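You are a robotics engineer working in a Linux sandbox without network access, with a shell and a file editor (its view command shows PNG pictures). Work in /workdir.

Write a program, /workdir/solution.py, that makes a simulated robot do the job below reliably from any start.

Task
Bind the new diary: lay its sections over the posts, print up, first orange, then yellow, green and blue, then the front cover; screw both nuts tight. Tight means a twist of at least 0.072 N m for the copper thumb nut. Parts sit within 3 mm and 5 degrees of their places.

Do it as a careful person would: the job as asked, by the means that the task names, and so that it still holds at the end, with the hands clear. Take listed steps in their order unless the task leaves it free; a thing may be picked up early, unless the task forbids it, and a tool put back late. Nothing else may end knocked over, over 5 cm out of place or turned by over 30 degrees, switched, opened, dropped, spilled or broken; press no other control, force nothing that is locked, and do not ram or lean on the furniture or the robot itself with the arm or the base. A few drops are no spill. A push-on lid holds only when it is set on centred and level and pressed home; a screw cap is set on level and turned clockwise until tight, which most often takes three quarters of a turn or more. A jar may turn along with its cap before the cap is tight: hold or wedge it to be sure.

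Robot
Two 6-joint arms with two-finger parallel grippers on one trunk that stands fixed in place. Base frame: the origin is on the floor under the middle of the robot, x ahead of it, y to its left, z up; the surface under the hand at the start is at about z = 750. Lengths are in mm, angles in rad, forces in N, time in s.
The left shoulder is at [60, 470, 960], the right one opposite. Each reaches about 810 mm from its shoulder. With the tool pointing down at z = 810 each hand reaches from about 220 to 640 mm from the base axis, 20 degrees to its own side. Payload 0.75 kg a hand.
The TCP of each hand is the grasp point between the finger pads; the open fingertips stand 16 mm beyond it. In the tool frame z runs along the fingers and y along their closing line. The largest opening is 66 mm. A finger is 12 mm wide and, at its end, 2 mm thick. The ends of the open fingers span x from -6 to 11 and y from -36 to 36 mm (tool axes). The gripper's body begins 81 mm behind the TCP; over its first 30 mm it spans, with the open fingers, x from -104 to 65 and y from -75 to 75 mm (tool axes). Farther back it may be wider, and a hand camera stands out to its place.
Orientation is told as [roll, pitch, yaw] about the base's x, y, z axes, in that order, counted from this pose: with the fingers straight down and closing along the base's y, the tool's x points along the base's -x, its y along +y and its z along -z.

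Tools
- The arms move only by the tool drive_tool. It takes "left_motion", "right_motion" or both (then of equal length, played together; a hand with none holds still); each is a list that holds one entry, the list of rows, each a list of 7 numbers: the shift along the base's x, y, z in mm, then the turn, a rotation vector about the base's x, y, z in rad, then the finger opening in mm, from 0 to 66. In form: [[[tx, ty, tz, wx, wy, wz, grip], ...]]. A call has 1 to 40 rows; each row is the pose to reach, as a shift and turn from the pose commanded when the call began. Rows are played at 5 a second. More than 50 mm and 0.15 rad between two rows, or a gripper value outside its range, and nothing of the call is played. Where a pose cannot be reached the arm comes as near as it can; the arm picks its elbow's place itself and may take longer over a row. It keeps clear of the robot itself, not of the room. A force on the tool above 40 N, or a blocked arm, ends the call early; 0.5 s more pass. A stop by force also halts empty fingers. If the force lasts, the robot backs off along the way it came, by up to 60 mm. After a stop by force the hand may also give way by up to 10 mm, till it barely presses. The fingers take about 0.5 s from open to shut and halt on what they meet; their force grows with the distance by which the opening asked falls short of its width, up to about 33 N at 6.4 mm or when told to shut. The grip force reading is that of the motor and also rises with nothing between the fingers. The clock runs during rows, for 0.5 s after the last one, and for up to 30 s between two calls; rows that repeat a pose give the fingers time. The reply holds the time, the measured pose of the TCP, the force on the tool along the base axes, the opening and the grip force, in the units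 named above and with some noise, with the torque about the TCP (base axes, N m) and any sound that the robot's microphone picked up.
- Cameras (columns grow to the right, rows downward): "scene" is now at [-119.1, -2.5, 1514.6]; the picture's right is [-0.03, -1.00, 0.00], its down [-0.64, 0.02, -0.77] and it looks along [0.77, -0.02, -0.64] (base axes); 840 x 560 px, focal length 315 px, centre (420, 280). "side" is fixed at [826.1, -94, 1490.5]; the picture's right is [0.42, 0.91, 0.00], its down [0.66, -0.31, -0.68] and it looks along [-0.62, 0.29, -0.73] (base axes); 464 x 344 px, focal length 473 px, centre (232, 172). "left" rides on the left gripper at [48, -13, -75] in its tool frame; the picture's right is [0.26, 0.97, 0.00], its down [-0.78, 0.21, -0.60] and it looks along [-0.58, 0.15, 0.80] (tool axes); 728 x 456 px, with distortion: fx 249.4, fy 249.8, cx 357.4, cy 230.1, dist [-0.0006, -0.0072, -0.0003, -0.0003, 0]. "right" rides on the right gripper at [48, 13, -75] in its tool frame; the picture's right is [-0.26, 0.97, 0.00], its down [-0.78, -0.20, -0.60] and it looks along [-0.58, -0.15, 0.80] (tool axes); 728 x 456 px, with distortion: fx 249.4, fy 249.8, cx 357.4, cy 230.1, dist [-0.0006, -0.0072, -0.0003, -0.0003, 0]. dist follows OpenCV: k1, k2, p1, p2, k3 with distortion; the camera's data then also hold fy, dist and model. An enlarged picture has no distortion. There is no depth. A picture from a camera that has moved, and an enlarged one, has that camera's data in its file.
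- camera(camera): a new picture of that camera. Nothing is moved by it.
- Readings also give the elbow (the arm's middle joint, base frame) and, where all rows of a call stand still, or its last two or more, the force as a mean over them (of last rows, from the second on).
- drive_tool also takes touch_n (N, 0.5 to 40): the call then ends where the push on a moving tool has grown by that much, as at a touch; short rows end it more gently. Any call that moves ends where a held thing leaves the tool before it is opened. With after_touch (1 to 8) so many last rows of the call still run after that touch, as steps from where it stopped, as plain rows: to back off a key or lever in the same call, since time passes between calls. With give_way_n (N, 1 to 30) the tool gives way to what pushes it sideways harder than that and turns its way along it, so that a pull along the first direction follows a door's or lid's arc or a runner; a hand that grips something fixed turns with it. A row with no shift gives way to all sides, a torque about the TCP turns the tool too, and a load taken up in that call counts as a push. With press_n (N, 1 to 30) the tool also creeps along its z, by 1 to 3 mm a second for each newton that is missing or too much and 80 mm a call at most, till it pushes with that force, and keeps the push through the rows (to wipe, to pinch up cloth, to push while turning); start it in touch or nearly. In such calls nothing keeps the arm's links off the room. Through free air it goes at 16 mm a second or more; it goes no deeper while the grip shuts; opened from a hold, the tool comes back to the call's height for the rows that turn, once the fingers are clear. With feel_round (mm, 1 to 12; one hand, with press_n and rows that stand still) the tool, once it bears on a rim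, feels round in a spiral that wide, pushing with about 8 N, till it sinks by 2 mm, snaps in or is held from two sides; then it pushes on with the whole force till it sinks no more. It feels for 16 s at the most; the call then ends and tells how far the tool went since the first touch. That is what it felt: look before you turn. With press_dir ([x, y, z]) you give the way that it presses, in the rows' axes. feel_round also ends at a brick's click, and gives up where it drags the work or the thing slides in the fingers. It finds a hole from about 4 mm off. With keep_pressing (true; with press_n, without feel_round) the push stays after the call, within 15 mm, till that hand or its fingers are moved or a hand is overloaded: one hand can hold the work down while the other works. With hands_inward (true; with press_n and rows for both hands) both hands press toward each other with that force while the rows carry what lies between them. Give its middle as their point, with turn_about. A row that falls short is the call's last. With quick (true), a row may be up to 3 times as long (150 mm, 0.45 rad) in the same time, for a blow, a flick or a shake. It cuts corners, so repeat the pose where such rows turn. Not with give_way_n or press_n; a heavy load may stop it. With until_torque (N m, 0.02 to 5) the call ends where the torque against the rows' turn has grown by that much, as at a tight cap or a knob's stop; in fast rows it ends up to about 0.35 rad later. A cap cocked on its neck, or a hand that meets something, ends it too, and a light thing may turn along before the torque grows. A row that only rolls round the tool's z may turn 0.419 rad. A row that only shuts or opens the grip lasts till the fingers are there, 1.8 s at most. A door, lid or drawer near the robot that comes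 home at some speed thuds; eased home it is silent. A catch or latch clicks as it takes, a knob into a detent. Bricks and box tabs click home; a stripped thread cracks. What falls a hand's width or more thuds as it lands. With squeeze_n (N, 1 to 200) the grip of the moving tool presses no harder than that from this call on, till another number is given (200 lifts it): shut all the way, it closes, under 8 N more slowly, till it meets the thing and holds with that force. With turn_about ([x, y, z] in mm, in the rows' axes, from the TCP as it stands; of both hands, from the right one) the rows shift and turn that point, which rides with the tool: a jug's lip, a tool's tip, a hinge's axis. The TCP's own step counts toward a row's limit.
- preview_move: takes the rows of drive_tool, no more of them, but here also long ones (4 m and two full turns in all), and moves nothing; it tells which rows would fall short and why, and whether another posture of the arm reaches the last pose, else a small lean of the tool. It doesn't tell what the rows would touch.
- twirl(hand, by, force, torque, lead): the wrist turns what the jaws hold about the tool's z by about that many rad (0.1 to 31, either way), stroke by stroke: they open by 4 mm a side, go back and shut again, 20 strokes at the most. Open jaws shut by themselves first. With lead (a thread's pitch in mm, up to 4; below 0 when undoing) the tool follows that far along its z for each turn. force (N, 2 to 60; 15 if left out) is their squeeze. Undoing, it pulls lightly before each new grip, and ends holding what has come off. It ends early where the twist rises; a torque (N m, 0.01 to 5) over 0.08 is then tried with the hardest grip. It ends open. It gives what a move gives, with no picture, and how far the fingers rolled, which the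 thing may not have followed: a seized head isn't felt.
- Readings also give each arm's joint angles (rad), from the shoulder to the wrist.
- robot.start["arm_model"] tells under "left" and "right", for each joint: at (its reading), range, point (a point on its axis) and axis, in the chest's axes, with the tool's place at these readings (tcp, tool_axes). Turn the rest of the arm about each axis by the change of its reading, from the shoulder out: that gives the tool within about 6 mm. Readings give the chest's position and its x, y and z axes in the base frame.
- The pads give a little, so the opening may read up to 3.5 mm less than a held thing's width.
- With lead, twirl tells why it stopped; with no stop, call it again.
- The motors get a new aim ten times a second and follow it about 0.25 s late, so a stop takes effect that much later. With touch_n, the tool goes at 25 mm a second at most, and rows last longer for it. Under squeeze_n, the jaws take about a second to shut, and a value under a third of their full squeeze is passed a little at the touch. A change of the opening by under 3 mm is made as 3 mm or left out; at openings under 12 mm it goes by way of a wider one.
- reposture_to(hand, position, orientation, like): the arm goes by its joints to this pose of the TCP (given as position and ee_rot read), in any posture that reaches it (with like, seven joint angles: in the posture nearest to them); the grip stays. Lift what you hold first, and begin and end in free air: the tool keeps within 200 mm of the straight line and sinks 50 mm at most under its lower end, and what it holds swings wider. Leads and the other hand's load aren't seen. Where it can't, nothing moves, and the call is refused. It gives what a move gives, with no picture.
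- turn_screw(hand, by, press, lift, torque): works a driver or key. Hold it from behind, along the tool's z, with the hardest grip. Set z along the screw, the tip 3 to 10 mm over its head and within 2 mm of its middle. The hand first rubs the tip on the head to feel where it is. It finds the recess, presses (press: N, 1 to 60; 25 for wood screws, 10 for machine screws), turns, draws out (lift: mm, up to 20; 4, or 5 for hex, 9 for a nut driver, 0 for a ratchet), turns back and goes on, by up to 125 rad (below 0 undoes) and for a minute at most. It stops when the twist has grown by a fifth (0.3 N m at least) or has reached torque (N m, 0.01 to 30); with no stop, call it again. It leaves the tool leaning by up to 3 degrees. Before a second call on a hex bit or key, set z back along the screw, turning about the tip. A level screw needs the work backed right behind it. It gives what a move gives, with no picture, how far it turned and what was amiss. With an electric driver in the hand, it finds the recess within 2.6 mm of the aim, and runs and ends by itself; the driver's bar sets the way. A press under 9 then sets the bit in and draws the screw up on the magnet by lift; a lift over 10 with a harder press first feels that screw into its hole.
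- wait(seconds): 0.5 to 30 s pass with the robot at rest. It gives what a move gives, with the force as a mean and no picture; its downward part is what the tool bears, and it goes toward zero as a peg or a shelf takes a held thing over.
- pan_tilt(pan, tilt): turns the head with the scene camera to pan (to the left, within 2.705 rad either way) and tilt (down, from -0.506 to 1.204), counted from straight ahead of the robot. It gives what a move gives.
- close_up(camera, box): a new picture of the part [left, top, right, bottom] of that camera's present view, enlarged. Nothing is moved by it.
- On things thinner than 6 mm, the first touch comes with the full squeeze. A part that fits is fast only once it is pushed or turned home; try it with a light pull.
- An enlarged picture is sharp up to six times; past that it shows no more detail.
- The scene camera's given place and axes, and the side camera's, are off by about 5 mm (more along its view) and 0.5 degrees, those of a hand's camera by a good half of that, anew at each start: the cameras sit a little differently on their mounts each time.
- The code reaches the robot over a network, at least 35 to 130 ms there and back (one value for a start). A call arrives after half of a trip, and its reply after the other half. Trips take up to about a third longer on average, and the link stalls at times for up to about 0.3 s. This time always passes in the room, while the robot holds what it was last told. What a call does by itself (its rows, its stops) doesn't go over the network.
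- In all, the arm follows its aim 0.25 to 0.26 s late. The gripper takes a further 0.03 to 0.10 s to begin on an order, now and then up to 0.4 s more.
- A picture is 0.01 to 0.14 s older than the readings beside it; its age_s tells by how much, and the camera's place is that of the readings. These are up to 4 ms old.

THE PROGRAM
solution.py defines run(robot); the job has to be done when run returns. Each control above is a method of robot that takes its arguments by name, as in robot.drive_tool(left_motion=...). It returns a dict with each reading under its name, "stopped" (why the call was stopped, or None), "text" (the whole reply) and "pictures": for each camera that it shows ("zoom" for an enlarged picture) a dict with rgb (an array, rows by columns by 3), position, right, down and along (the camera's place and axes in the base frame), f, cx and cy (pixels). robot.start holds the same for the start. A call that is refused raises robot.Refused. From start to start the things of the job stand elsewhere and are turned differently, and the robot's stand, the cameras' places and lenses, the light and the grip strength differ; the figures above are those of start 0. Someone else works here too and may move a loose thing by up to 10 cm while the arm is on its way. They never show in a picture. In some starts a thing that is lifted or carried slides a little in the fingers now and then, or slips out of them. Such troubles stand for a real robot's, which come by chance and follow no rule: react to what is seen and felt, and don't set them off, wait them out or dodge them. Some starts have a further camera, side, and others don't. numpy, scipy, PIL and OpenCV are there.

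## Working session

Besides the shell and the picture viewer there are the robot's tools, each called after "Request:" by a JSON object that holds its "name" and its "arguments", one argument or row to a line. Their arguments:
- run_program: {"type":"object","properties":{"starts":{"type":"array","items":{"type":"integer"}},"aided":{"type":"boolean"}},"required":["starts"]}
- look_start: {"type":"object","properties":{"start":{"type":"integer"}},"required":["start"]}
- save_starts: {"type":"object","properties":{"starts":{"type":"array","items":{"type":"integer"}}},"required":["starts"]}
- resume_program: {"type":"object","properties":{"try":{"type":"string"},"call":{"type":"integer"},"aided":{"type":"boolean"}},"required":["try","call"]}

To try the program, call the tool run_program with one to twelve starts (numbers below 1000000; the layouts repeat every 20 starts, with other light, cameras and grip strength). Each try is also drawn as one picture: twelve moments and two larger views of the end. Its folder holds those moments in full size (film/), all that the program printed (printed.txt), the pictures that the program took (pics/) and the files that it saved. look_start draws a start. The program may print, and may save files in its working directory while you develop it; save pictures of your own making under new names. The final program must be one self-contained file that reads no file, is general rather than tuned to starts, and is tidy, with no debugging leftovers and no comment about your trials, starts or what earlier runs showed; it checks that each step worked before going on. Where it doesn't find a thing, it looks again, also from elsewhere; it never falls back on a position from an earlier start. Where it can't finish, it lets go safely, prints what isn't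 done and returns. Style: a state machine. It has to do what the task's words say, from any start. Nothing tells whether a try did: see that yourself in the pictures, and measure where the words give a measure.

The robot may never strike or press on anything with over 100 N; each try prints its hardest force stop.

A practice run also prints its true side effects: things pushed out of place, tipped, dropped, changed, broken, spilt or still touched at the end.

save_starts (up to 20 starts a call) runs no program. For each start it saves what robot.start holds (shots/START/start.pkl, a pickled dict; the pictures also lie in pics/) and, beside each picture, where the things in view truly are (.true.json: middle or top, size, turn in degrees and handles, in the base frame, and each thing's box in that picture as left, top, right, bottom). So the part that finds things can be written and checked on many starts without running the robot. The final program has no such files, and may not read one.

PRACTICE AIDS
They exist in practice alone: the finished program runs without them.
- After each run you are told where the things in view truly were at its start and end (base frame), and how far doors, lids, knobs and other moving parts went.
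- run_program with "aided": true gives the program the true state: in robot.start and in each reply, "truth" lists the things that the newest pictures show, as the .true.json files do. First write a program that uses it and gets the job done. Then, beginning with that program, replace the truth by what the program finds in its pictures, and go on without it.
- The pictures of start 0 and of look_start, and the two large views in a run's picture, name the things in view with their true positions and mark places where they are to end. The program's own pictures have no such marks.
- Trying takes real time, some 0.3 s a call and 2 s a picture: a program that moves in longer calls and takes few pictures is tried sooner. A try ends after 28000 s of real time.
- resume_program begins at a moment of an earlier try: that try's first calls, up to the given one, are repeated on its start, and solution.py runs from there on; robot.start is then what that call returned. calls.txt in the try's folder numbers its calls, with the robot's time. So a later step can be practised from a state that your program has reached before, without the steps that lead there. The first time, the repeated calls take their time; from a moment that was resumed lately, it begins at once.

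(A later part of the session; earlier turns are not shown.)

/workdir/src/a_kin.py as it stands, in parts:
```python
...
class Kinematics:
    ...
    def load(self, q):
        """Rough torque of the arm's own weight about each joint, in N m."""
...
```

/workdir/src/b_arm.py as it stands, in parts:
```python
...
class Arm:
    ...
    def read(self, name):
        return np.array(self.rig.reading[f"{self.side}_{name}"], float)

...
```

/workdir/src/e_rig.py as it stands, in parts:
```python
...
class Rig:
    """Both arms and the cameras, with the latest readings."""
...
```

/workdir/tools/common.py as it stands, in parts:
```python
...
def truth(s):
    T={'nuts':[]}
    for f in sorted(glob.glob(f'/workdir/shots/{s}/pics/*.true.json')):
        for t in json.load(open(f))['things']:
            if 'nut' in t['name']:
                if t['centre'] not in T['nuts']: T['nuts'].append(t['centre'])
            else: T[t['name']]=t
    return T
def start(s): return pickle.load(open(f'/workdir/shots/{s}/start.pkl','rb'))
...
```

```bash
cd /workdir && cat tmp/e5.py src/x_debug.py tools/show.py tools/mk.sh tools/common.py
```

```text
def run(robot):
    rig=Rig(robot); L,R=rig.arms
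    park={a:upright_posture(a,Pose(TOOL_DOWN,[270,440*np.sign(a.kin.shoulder[1]),1030])) for a in rig.arms}
    for a in rig.arms: a.swing(park[a],890)
    rig.prepare_cameras()
    v=rig.look(DESK[[0,91,-92,-1]]+Z*TABLE,margin=40)
    f=max((Fit([v],CRADLE,g,on_desk(8,4)) for g in cradle_guesses(v,TABLE)),key=lambda f:f.quality)
    C=flat_pose(f.pose.p*[1,1,0]+Z*803,np.degrees(rotvec(f.pose.R)[2]))
    corners=C(np.vstack([s.corners for s in CRADLE]))
    v=rig.look(corners); sight=[(None,v,Fit([v],CRADLE,C,spread(5,0.6,C.p-v.pose.p)),False)]
    for a in rig.arms:
        d=C.p-a.kin.shoulder; az=np.degrees(np.arctan2(d[1],d[0])); sg=np.sign(az)
        for k,(da,el,roll) in enumerate(((0,75,-100),(-40,50,-40),(35,45,0),(0,85,0),(0,40,20),(-35,65,70),(30,60,110),(0,75,150))):
            for dist in range(230,520,20):
                q=camera_posture(a,C.p,az+sg*da,el-(dist-230)*0.12,dist,roll*sg)
                if q is not None and a.true_pose(q)(HAND_HULL)[:,2].min()>895: break
            else: continue
            a.swing(q,890); a.follow([q]); print(dist,q)
            v=rig.look(corners,a,margin=35)
            f=Fit([v],CRADLE,C,spread(5,3,C.p-v.pose.p),[(finger_solids(a.gap),a.pose)])
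            if f.quality>0.5: sight.append((a,v,f,False))
            if k in(0,3,6):
                v=rig.look(a.pose([[5,y,z] for y in(-36,36) for z in(16,-20)]),a,margin=8); T=a.true_pose(v.joints)
                f=Fit([v],finger_tips(a.gap),T,spread(2.5,0.3,T.p-v.pose.p))
                if f.quality>0.5: sight.append((a,v,f,True))
        a.swing(park[a],890)
    t=time.time(); C,res=calibrate(rig,C,sight); print('cal',time.time()-t,res)
    print('cradle',C.p,np.degrees(rotvec(C.R)),tr('back'),'scene',rig.scene_error.p,np.degrees(rotvec(rig.scene_error.R)))
    for a in rig.arms:
        e=a.given_mount.step_to(a.mount); print(a.side,np.degrees(a.offsets),np.degrees(a.flex),'hand',a.hand.p,np.degrees(rotvec(a.hand.R)),'mount',e[:3],np.degrees(e[3:]))
    v=rig.look(DESK[[0,91,-92,-1]]+Z*TABLE,margin=40)
    f,slots=max(((Fit([v],filled_sorter(s),g,on_desk(8,4)),s) for g,s in sorter_guesses(v,C.p[2]-53,PARTS)),key=lambda e:e[0].quality)
    print('sorter',f.pose.p,np.degrees(rotvec(f.pose.R)),list(slots.values()))
    S=filled_sorter(slots); v=rig.look(f.pose(np.vstack([s.corners for s in S]))); f=Fit([v],S,f.pose,on_desk(3,2)+spread(1,0.3))
    print('sorter',f.pose.p,np.degrees(rotvec(f.pose.R)),tr('letter'))


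# ---- development layer
import pickle, time, traceback
np.set_printoptions(precision=2,suppress=True,linewidth=170)
LOG=dict(fits=[],moves=[],notes=[]); CALLS=[0]; TRUTH={}; RIG=[None]
KNOWN=('time_s','left_','right_','chest','head pan','left joints allow','right joints allow')
def extra(r): return [l for l in r['text'].split('\n') if not l.startswith(KNOWN)]
def _truth(r):
    if r.get('truth'):
        TRUTH['nuts']=[]
        for t in r['truth']:
            if 'nut' in t['name']: TRUTH['nuts'].append(t)
            else: TRUTH[t['name'].split()[0] if 'travel' not in t['name'] else 'x']=t
def tr(n):
    t=TRUTH.get(n)
    return t and ([(x['centre'],x['yaw'],x['tilt']) for x in t] if n=='nuts' else (t['centre'],t['yaw'],t['tilt'],t['foot_top_z']))
_call=Rig.call
def call(self,name,**a):
    if RIG[0] is None: RIG[0]=self; _truth(self.robot.start)
    CALLS[0]+=1
    r=_call(self,name,**a); _truth(r)
    if name not in('close_up','camera','preview_move') and (extra(r) or r['stopped']): print('   [%d] %s:'%(CALLS[0],name),extra(r),r['stopped'])
    return r
Rig.call=call
_look=Rig.look
def look(self,points,arm=None,*a,**k):
    v=_look(self,points,arm,*a,**k); v.number=CALLS[0]; v.cast=self.casts[arm.side if arm else 'scene']
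    LOG.setdefault('views',[]).append((v.number,arm and arm.side,(v.pose.R,v.pose.p),v.cast,dict(TRUTH))); return v
Rig.look=look
_fit=Fit.__init__
def _S(ss): return [(s.corners.astype('f4'),s.colour,s.traced) for s in ss]
def fit(self,views,solids,guess,prior,others=(),*a,**k):
    _fit(self,views,solids,guess,prior,others,*a,**k)
    st=traceback.extract_stack(); who=[f.name for f in st if not f.name.startswith('<')][-2]
    LOG['fits'].append(dict(who=who,views=[(v.number,(v.pose.R,v.pose.p),v.cast) for v in views],solids=_S(solids),guess=(guess.R,guess.p),prior=prior,others=[(_S(s),(p.R,p.p)) for s,p in others],pose=(self.pose.R,self.pose.p),q=self.quality,n=self.support,a=a,k=k))
    d=guess.step_to(self.pose)
    print('   fit%d %s %s q%.2f n%d d'%(len(LOG['fits'])-1,who,[v.number for v in views],self.quality,self.support),d[:3].round(1),np.degrees(d[3:]).round(1))
Fit.__init__=fit
_follow=Arm.follow
def follow(self,path,*a,**k):
    _follow(self,path,*a,**k)
    if self.in_step: LOG['moves'].append((CALLS[0],self.side,len(path),self.joints_at(self.aim),self.joints,self.wish.copy(),self.push.copy(),self.kin.load(self.wish),len(self.cargo)))
Arm.follow=follow
_settle=Arm.settle
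def settle(self,*a,**k):
    n=CALLS[0]; m=_settle(self,*a,**k); print('   [%d] settle %s miss %.2f calls %d'%(CALLS[0],self.side,m,CALLS[0]-n)); return m
Arm.settle=settle
def say(a,tag=''):
    e=a.goal.step_to(a.pose)
    print('   [%d]'%CALLS[0],tag,a.side,'p',a.pose.p.round(1),'err',e[:3].round(1),np.degrees(e[3:]).round(1),'F',a.read('wrist_force'),'T',a.read('torque'),'gap',a.gap,a.read('gripper_force'))
_run=run
def run(robot):
    try: _run(robot)
    finally:
        pickle.dump(LOG,open('log.pkl','wb'))
        print(' '*2600)
"""show.py RUN fit-indices... : overlay logged fits (env REFIT=1 refits; W,H,COLS set the sheet)"""
import sys,os; sys.path.insert(0,'/workdir/tools')
from common import *
for f in ['a_kin','b_arm','c_cam','d_shapes','e_rig']: exec(open(f'/workdir/src/{f}.py').read())
def rundir(r): return r if os.path.isdir(r) else sorted(glob.glob(f'/workdir/runs/*{r}'))[-1]
def getview(run,n,pose,cast):
    v=View(loadpic(f'{run}/pics/{n:03d}_zoom.png'),cast); v.pose=Pose(*pose); return v
def getfit(run,F):
    S=lambda ss:[Solid(*s) for s in ss]
    return [getview(run,*v) for v in F['views']],S(F['solids']),Pose(*F['guess']),F['prior'],[(S(s),Pose(*p)) for s,p in F['others']]
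if __name__=='__main__':
    run=rundir(sys.argv[1]); log=pickle.load(open(run+'/log.pkl','rb')); ims=[];lab=[]
    for i in sys.argv[2:]:
        if i[0]=='p': ims.append(loadpic(glob.glob(f'{run}/pics/{int(i[1:]):03d}_*.png')[0])['rgb']); lab.append(i); continue
        F=log['fits'][int(i)]; vs,S,g,pr,oth=getfit(run,F); pose=Pose(*F['pose'])
        if os.environ.get('REFIT'):
            f=Fit(vs,S,g,pr,oth,*F['a'],**F['k']); pose=f.pose; print(i,f.quality,f.support,g.step_to(pose))
        for v in vs: ims.append(draw(v,S,pose,oth,Outline=Outline,crop=not os.environ.get('FULL'))); lab.append(f"{i} {F['who']} {F['q']:.2f}")
    e=os.environ.get; sheet(ims,int(e('COLS',min(3,len(ims)))),int(e('W',500)),int(e('H',380)),labels=lab)
#!/bin/sh
cd /workdir; cat src/a_kin.py src/b_arm.py src/c_cam.py src/d_shapes.py src/e_rig.py "$@" > solution.py; python3 -m py_compile solution.py
import json,glob,pickle,sys
import numpy as np
np.set_printoptions(precision=2,suppress=True,linewidth=170)
def truth(s):
    T={'nuts':[]}
    for f in sorted(glob.glob(f'/workdir/shots/{s}/pics/*.true.json')):
        for t in json.load(open(f))['things']:
            if 'nut' in t['name']:
                if t['centre'] not in T['nuts']: T['nuts'].append(t['centre'])
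            else: T[t['name']]=t
    return T
def start(s): return pickle.load(open(f'/workdir/shots/{s}/start.pkl','rb'))
def loadpic(f):
    from PIL import Image
    d=json.load(open(f[:-4]+'.json')); d={k:(np.array(v) if isinstance(v,list) else v) for k,v in d.items()}
    d['rgb']=np.array(Image.open(f).convert('RGB')); return d
def draw(view,solids,pose,others=(),k=2,img=None,crop=True,spacing=5.0,Outline=None):
    import cv2
    o=Outline(view,solids,pose,others,spacing)
    off,cl=o.measure(pose,2.5)
    im=cv2.resize(view.rgb,None,fx=k,fy=k,interpolation=cv2.INTER_CUBIC) if img is None else img
    u=view.project(pose(o.points))
    for p,d,c in zip(u,off,cl):
        col=(0,255,0) if c>0.3 and abs(d)<1 else (255,0,255) if c>0.3 else (255,0,0)
        cv2.circle(im,tuple(np.round(((p+.5)*k-.5)*16).astype(int)),20,col,-1,cv2.LINE_AA,4)
    if crop and len(u):
        a=np.maximum((u.min(0)-25)*k,0).astype(int); b=((u.max(0)+25)*k).astype(int); im=im[a[1]:b[1],a[0]:b[0]]
    return im
def sheet(ims,cols,w,h,out='/workdir/tmp/m.png',labels=None):
    import cv2
    rows=(len(ims)+cols-1)//cols; M=np.zeros((rows*h,cols*w,3),np.uint8)
    for i,im in enumerate(ims):
        k=min(w/im.shape[1],h/im.shape[0]); im=cv2.resize(im,(int(im.shape[1]*k),int(im.shape[0]*k)),interpolation=cv2.INTER_AREA if k<1 else cv2.INTER_CUBIC)
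        y,x=i//cols*h,i%cols*w; M[y:y+im.shape[0],x:x+im.shape[1]]=im
        if labels: cv2.putText(M,str(labels[i]),(x+2,y+12),0,0.42,(255,0,255),1,cv2.LINE_AA)
    cv2.imwrite(out,M[:,:,::-1])
```

View /workdir/start0/pics/000_scene.png

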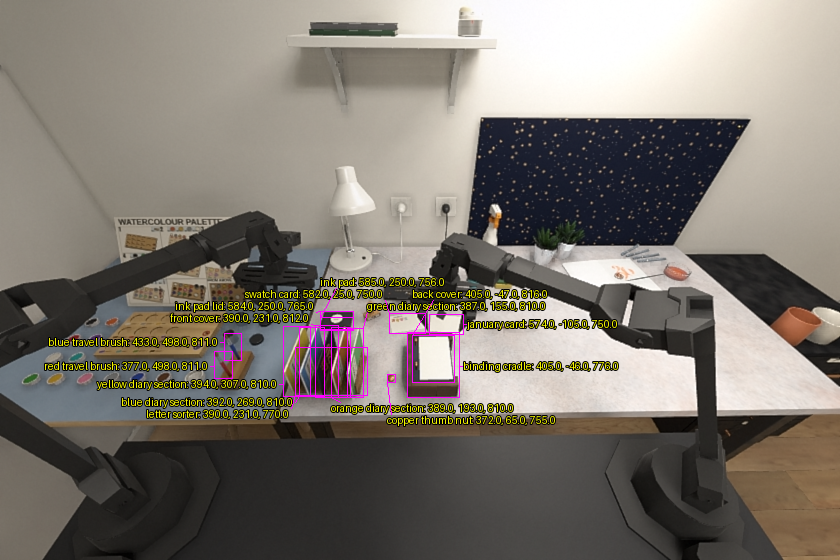

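```bash
cd /workdir && cat > tmp/sag.py <<'E'
import pickle,glob,numpy as np
np.set_printoptions(precision=2,suppress=True,linewidth=170)
for r in sorted(glob.glob('runs/010_*')):
    M=pickle.load(open(r+'/log.pkl','rb'))['moves']
    for side in('left','right'):
        m=[x for x in M if x[1]==side and x[2]==1]
        out=[]
        for j in (0,1,3,4,5,6):
            A=np.array([[x[7][j],x[6][j]] for x in m]); b=np.array([x[4][j]-x[3][j] for x in m])*1e3
            c=np.linalg.lstsq(A,b,rcond=1e-2)[0]; out.append('%d: %.1f %.1f (%.1f)'%(j,*c,np.std(b-A@c)))
        print(r,side,len(m),' | '.join(out))
E
python3 tmp/sag.py; cat shots/0/pics/000_scene.true.json | python3 -c "
import json,sys
for t in json.load(sys.stdin)['things']: print(t)"
```

```text
runs/010_start0 left 8 0: 0.0 -6.0 (1.0) | 1: 2.9 -11.2 (2.9) | 3: 2.5 -7.0 (4.3) | 4: 18.3 -2.6 (1.1) | 5: 7.1 -3.4 (1.9) | 6: -22.3 -6.1 (2.3)
runs/010_start0 right 8 0: 0.0 -4.8 (1.4) | 1: 2.8 -11.0 (2.2) | 3: 2.9 -8.1 (3.9) | 4: 22.7 -0.0 (2.1) | 5: 17.3 0.1 (3.5) | 6: 88.3 -3.2 (2.8)
runs/010_start1 left 7 0: 0.0 -4.3 (0.7) | 1: 3.3 -11.3 (1.5) | 3: 1.2 0.4 (2.9) | 4: 23.7 0.2 (2.6) | 5: 25.8 0.2 (3.8) | 6: 66.5 -8.3 (4.2)
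runs/010_start1 right 8 0: 0.0 -4.4 (1.9) | 1: 2.7 -8.1 (0.9) | 3: 3.0 -7.2 (1.0) | 4: 14.5 -1.2 (2.7) | 5: 12.2 -3.1 (1.9) | 6: 54.3 -3.8 (4.1)
runs/010_start17 left 8 0: 0.0 -5.4 (1.1) | 1: 3.2 -13.3 (3.5) | 3: 2.4 -1.6 (6.2) | 4: 12.6 -0.8 (1.0) | 5: 5.0 -0.7 (3.3) | 6: -11.6 -5.4 (1.5)
runs/010_start17 right 8 0: 0.0 -5.0 (1.0) | 1: 2.9 -8.3 (1.3) | 3: 3.0 -6.7 (3.0) | 4: 21.2 0.6 (2.5) | 5: 11.1 -0.0 (2.2) | 6: -19.4 -3.1 (2.1)
{'name': 'orange diary section', 'centre': [389.0, 193.0, 810.0], 'size': [105.0, 148.0, 5.0], 'yaw': -93.0, 'tilt': 90, 'foot_top_z': [758.0, 863.0], 'box': [331, 327, 350, 397]}
{'name': 'yellow diary section', 'centre': [394.0, 307.0, 810.0], 'size': [105.0, 148.0, 5.0], 'yaw': -93.0, 'tilt': 90, 'foot_top_z': [758.0, 863.0], 'box': [283, 326, 310, 396]}
{'name': 'green diary section', 'centre': [387.0, 155.0, 810.0], 'size': [105.0, 148.0, 5.0], 'yaw': -93.0, 'tilt': 90, 'foot_top_z': [758.0, 863.0], 'box': [347, 328, 363, 397]}
{'name': 'blue diary section', 'centre': [392.0, 269.0, 810.0], 'size': [105.0, 148.0, 5.0], 'yaw': -93.0, 'tilt': 90, 'foot_top_z': [758.0, 863.0], 'box': [299, 327, 324, 396]}
{'name': 'front cover', 'centre': [390.0, 231.0, 812.0], 'size': [109.0, 152.0, 3.0], 'yaw': 87.0, 'tilt': 90, 'foot_top_z': [758.0, 867.0], 'box': [315, 325, 338, 397]}
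{'name': 'copper thumb nut', 'centre': [494.0, 171.0, 755.0], 'size': [20.0, 20.0, 11.0], 'yaw': -21.0, 'tilt': 0, 'foot_top_z': [750.0, 761.0]}
{'name': 'copper thumb nut', 'centre': [372.0, 65.0, 755.0], 'size': [20.0, 20.0, 11.0], 'yaw': -143.0, 'tilt': 0, 'foot_top_z': [750.0, 761.0], 'box': [387, 374, 395, 382]}
{'name': 'back cover', 'centre': [405.0, -47.0, 816.0], 'size': [109.0, 152.0, 32.0], 'yaw': -90.0, 'tilt': 0, 'foot_top_z': [800.0, 832.0], 'box': [412, 335, 454, 382]}
{'name': 'binding cradle', 'centre': [405.0, -46.0, 776.0], 'size': [132.0, 177.0, 53.0], 'yaw': -90.0, 'tilt': 0, 'foot_top_z': [750.0, 803.0], 'box': [407, 332, 459, 397]}
{'name': 'letter sorter', 'centre': [390.0, 231.0, 770.0], 'size': [180.0, 120.0, 40.0], 'yaw': -93.0, 'tilt': 0, 'foot_top_z': [750.0, 790.0], 'box': [295, 347, 367, 395]}
{'name': 'red travel brush', 'centre': [377.0, 498.0, 811.0], 'size': [10.0, 10.0, 130.0], 'yaw': -90.0, 'tilt': 0, 'foot_top_z': [746.0, 876.0], 'box': [214, 351, 232, 378]}
{'name': 'blue travel brush', 'centre': [433.0, 498.0, 811.0], 'size': [10.0, 10.0, 130.0], 'yaw': -90.0, 'tilt': 0, 'foot_top_z': [746.0, 876.0], 'box': [224, 333, 241, 360]}
{'name': 'january card', 'centre': [574.0, -105.0, 750.0], 'size': [105.0, 74.0, 1.0], 'yaw': -98.0, 'tilt': 0, 'foot_top_z': [750.0, 751.0], 'box': [429, 314, 463, 334]}
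{'name': 'ink pad lid', 'centre': [584.0, 250.0, 765.0], 'handles': [[546.0, 250.0, 766.0]], 'moves': 'turns', 'axis': [0.0, 1.0, 0.0], 'pivot': [618.0, 250.0, 759.0], 'now': -0.0, 'shut_open': [0.0, 175.0], 'box': [320, 311, 353, 329]}
{'name': 'swatch card', 'centre': [582.0, 25.0, 750.0], 'size': [105.0, 74.0, 1.0], 'yaw': -79.0, 'tilt': 0, 'foot_top_z': [750.0, 751.0], 'box': [389, 313, 425, 333]}
{'name': 'ink pad', 'centre': [585.0, 250.0, 756.0], 'size': [96.0, 66.0, 13.0], 'yaw': -90.0, 'tilt': 0, 'foot_top_z': [750.0, 763.0], 'box': [320, 317, 353, 330]}
```

```bash
cd /workdir && cat > tmp/sag.py <<'E'
import pickle,glob,numpy as np
import matplotlib; 
E
python3 -c "import matplotlib" ; cat > tmp/sag.py <<'E'
import pickle,glob,numpy as np
np.set_printoptions(precision=2,suppress=True,linewidth=170)
for r in sorted(glob.glob('runs/010_*'))[:2]:
    M=pickle.load(open(r+'/log.pkl','rb'))['moves']
    for x in M:
        if x[2]==1 and x[1]=='right': print(x[0],x[1][0],' | '.join('%5.1f %5.2f %2d'%((x[4][j]-x[3][j])*1e3,x[7][j],x[6][j]) for j in (1,3,4,5,6)))
E
python3 tmp/sag.py; cat tmp/e4.py; ls runs; head -c 3000 runs/009*/printed.txt
```

```text
40 r   6.2  6.44  1 |  20.9  3.35 -1 |   0.4  0.13 -1 |  -2.1  0.11 -1 |   6.3 -0.01 -1
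44 r   9.5  6.65  1 |  14.8  3.32 -1 |   4.5  0.31 -1 |   2.0  0.04  1 |  -4.8 -0.04  0
47 r  26.9  5.90 -1 |   3.9  3.27  1 |  -4.5 -0.26  1 |  -0.7  0.13 -1 |   3.3 -0.01 -1
50 r   6.7  8.01  1 |  25.4  3.31 -1 |   1.0 -0.02  0 |  -7.4  0.03  0 |  -2.5  0.00  0
54 r  23.2  4.45  0 |  -1.4  3.18  1 |  -6.4 -0.08  1 |   7.7  0.36 -1 |  -0.5  0.01 -1
57 r   7.0  5.77  1 |  15.1  3.38 -1 |  -1.5  0.05 -1 |   4.9  0.26  1 |  -1.9  0.03  1
60 r   9.0  6.26  1 |  12.3  3.20 -1 | -11.3 -0.33  1 |   2.9 -0.01  1 |  10.8  0.05  0
64 r  28.3  5.53 -1 |   1.5  3.29  1 |  -2.0 -0.06 -1 |   5.5  0.23 -1 |   2.0  0.02  1
36 r   6.2  4.88  0 |  15.6  3.19 -1 |   3.5  0.13 -1 |   4.4  0.09 -1 |  -4.1 -0.01 -1
40 r   5.3  5.19  1 |  15.5  3.11 -1 |   7.3  0.30 -1 |  -5.1 -0.01  1 | -12.4 -0.04  1
43 r  19.7  4.37  0 |   2.3  3.08  1 |  -6.0 -0.26  1 |   3.7  0.09 -1 |   5.0 -0.01 -1
46 r  11.1  7.23  1 |  16.9  3.31 -1 |  -0.1 -0.02  0 |  -4.5 -0.05  1 |  -2.0  0.00  1
50 r  14.6  2.80 -1 |   2.8  3.11  1 |  -2.4 -0.09  1 |   3.6  0.33 -1 |  -1.4  0.01 -1
53 r   2.8  4.16  0 |  17.9  3.24 -1 |  -3.6  0.05 -1 |   2.6  0.26  1 |  -1.6  0.03  1
56 r   6.1  4.84  1 |  18.0  2.97 -1 |  -5.1 -0.32  1 |  -6.4 -0.07  1 |   3.8  0.05 -1
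60 r  20.4  3.94  0 |   1.5  3.15  1 |   4.9 -0.06 -1 |   7.2  0.22 -1 | -12.1  0.02  1
import re
def run(robot):
    rig=Rig(robot); L,R=rig.left,rig.right; s=robot.start
    c=np.array(thing(s,'back cover')[0]['centre']); c[2]=822
    def absolute(A,g,q):
        rig.call('reposture_to',hand=A.side,position=list(map(float,g.p)),orientation=list(map(float,Rotation.from_matrix(g.R@TOOL_DOWN).as_euler('xyz'))),like=list(map(float,q))); A.aim=g
    why=set()
    def pv(A,f,vals):
        t=robot.preview_move(**{A.side+'_motion':[[[*map(float,A.aim.step_to(f(v))),A.grip] for v in vals]]})['text']
        m=re.search(r'row (\d+)',t)
        if m: why.add(re.search(r'row \d+: ([^;]*)',t).group(1))
        return vals[int(m.group(1))-1] if m else None
    GR=lambda a,u,fl=1: frame(Z*fl,[np.sin(np.radians(a)),np.cos(np.radians(a)),0],[u,-44,0])
    GL=lambda b: frame(-Z,[-np.sin(np.radians(b)),np.cos(np.radians(b)),0],[63,-41,0])
    L.set_grip(5); R.set_grip(20)
    absolute(L,Pose(TOOL_DOWN,[250,380,1050]),L.joints)
    q0=R.joints
    H=Pose(np.c_[Y,-Z,-X],[380,0,990])
    for b in (40,50,60):
        absolute(R,(H@GR(25,-90)),q0)
        absolute(L,H@GL(b),[0.67,0.26,0,1.73,0.98,0.83,-1.48])
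        print('handover b',b,[(a,pv(R,lambda u:H@GR(a,u),list(range(-90,60,5)))) for a in (5,15,25,35)])
    absolute(L,Pose(TOOL_DOWN,[250,380,1050]),[0.45,-0.48,0,2.07,0,1.57,0.44])
    P=lambda a,u,z,t=10:(Pose(None,[c[0],c[1],z])@GR(a,u)).turned([-np.radians(t),0,0])
    absolute(R,P(25,-15,920),[0.61,0.19,0,2.74,2.58,1.22,-1.52])
    for a in (5,15,25,35):
        print('place a',a,[(u,pv(R,lambda z:P(a,u,z),list(range(880,800,-4)))) for u in (0,-15,-30,-45,-60)])
    t=thing(s,'orange')[0]; Rz=rot(Z*np.radians(t['yaw']+90))
    S=Pose(Rz@np.c_[-X,-Z,-Y],t['centre'])
    absolute(L,(S@GL(50)).shifted(Z*130),[1.48,0.24,0,1.8,-0.94,1.2,1.84])
    for b in (40,45,50,55,60):
        print('sorter b',b,[(x,pv(L,lambda z:(S@GL(b)).shifted([x,0,z]),list(range(40,-40,-4)))) for x in (-20,0,20,40,60,80)])
    print(why)
002_start1
003_start0
004_start0
005_start0
005_start8
006_start0
007_start0
008_start11
009_start11
010_start0
010_start1
010_start17
handover b 40 [(5, -10), (15, 25), (25, None), (35, None)]
handover b 50 [(5, -10), (15, 25), (25, None), (35, None)]
handover b 60 [(5, -10), (15, 25), (25, None), (35, None)]
place a 5 [(0, None), (-15, None), (-30, None), (-45, None), (-60, 808)]
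place a 15 [(0, None), (-15, None), (-30, None), (-45, 808), (-60, 832)]
place a 25 [(0, None), (-15, 808), (-30, 828), (-45, 840), (-60, 844)]
place a 35 [(0, 824), (-15, 840), (-30, 844), (-45, 880), (-60, 880)]
sorter b 40 [(-20, -36), (0, -36), (20, None), (40, None), (60, None), (80, None)]
sorter b 45 [(-20, -28), (0, -28), (20, -32), (40, None), (60, None), (80, None)]
sorter b 50 [(-20, -20), (0, -20), (20, -24), (40, None), (60, None), (80, None)]
sorter b 55 [(-20, -12), (0, -12), (20, -12), (40, None), (60, None), (80, None)]
sorter b 60 [(-20, -4), (0, -4), (20, -4), (40, None), (60, None), (80, None)]
{'the arm is stretched', 'joint 4 at its end (1 is at the shoulder)', "the arm would meet the robot's body"}Traceback (most recent call last):
  File "<string>", line 1, in <module>
    import matplotlib
ModuleNotFoundError: No module named 'matplotlib'
```

```bash
cd /workdir && cat > tmp/k2.py <<'E'
import sys; sys.path.insert(0,'tools')
from common import *
for f in ['a_kin','b_arm','c_cam','d_shapes','e_rig']: exec(open(f'/workdir/src/{f}.py').read())
class Rb: pass
for s in range(20):
    r=Rb(); r.start=start(s); rig=Rig(r); T=truth(s)
    print(s,rig.left.kin.shoulder,rig.right.kin.shoulder,T['back cover']['centre'][:2],T['letter sorter']['centre'][:2],T['letter sorter']['yaw']+90,[n[:2] for n in T['nuts']])
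print(rig.left.kin.low,rig.left.kin.high)
E
python3 tmp/k2.py
```

```text
0 [ 60.  469.9 960.1] [  60.  -470.1  960.1] [405.0, -47.0] [390.0, 231.0] -3.0 [[494.0, 171.0], [372.0, 65.0]]
1 [ 60.  470.  960.1] [  60.  -470.   960.1] [455.0, -247.0] [455.0, 10.0] 0.0 [[524.0, -146.0], [470.0, -110.0]]
2 [ 60.19 469.89 960.1 ] [  60.01 -470.11  960.1 ] [405.0, -197.0] [390.0, 81.0] 2.0 [[371.0, -92.0], [328.0, -67.0]]
3 [ 60. 470. 960.] [  60. -470.  960.] [405.0, -47.0] [373.0, 227.0] 5.0 [[549.0, 117.0], [490.0, 55.0]]
4 [ 60.09 469.89 960.  ] [  59.91 -470.11  960.  ] [405.0, -97.0] [383.0, 147.0] 3.0 [[423.0, 17.0], [474.0, 22.0]]
5 [ 60.29 469.99 960.  ] [  60.11 -470.01  960.  ] [455.0, -47.0] [455.0, 210.0] 0.0 [[348.0, 286.0], [570.0, 218.0]]
6 [ 59.8 470.  960.1] [  59.8 -470.   960.1] [455.0, -97.0] [425.0, 175.0] -7.0 [[429.0, 3.0], [382.0, 34.0]]
7 [ 60.09 470.19 960.  ] [  59.91 -469.81  960.  ] [355.0, -147.0] [351.0, 116.0] -6.0 [[339.0, -22.0], [271.0, -9.0]]
8 [ 60.09 469.89 960.  ] [  59.91 -470.11  960.  ] [355.0, -47.0] [382.0, 223.0] -6.0 [[408.0, 93.0], [468.0, 67.0]]
9 [ 60.19 469.99 959.9 ] [  60.01 -470.01  959.9 ] [405.0, -147.0] [407.0, 109.0] -3.0 [[287.0, -124.0], [538.0, 35.0]]
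10 [ 60.1 470.  960.1] [  60.1 -470.   960.1] [355.0, -147.0] [322.0, 127.0] 2.0 [[461.0, -18.0], [276.0, -29.0]]
11 [ 60.19 469.99 960.1 ] [  60.01 -470.01  960.1 ] [305.0, -147.0] [314.0, 105.0] -2.0 [[321.0, -34.0], [250.0, -42.0]]
12 [ 60.1 469.9 960. ] [  60.1 -470.1  960. ] [355.0, -97.0] [380.0, 172.0] -8.0 [[248.0, 35.0], [377.0, 11.0]]
13 [ 60.19 469.89 959.9 ] [  60.01 -470.11  959.9 ] [355.0, -197.0] [383.0, 52.0] 1.0 [[352.0, -91.0], [263.0, 81.0]]
14 [ 60.09 469.79 959.9 ] [  59.91 -470.21  959.9 ] [355.0, -47.0] [379.0, 204.0] -5.0 [[253.0, 156.0], [311.0, 56.0]]
15 [ 59.99 469.99 959.9 ] [  59.81 -470.01  959.9 ] [405.0, -97.0] [417.0, 170.0] -2.0 [[319.0, 28.0], [312.0, 109.0]]
16 [ 59.9 470.  960. ] [  59.9 -470.   960. ] [455.0, -147.0] [470.0, 112.0] 6.0 [[364.0, 131.0], [501.0, -46.0]]
17 [ 60.09 469.99 960.2 ] [  59.91 -470.01  960.2 ] [405.0, -197.0] [394.0, 66.0] -20.0 [[495.0, -93.0], [547.0, 12.0]]
18 [ 60.  470.  959.9] [  60.  -470.   959.9] [355.0, -147.0] [379.0, 116.0] 8.0 [[333.0, -32.0], [427.0, -31.0]]
19 [ 60.19 469.99 960.  ] [  60.01 -470.01  960.  ] [355.0, -147.0] [343.0, 54.0] 5.0 [[283.0, 183.0], [396.0, 178.0]]
[-3.05 -1.82  0.    0.03 -3.05 -1.83 -3.05] [3.05 1.22 0.   3.11 3.05 2.2  3.05]
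```

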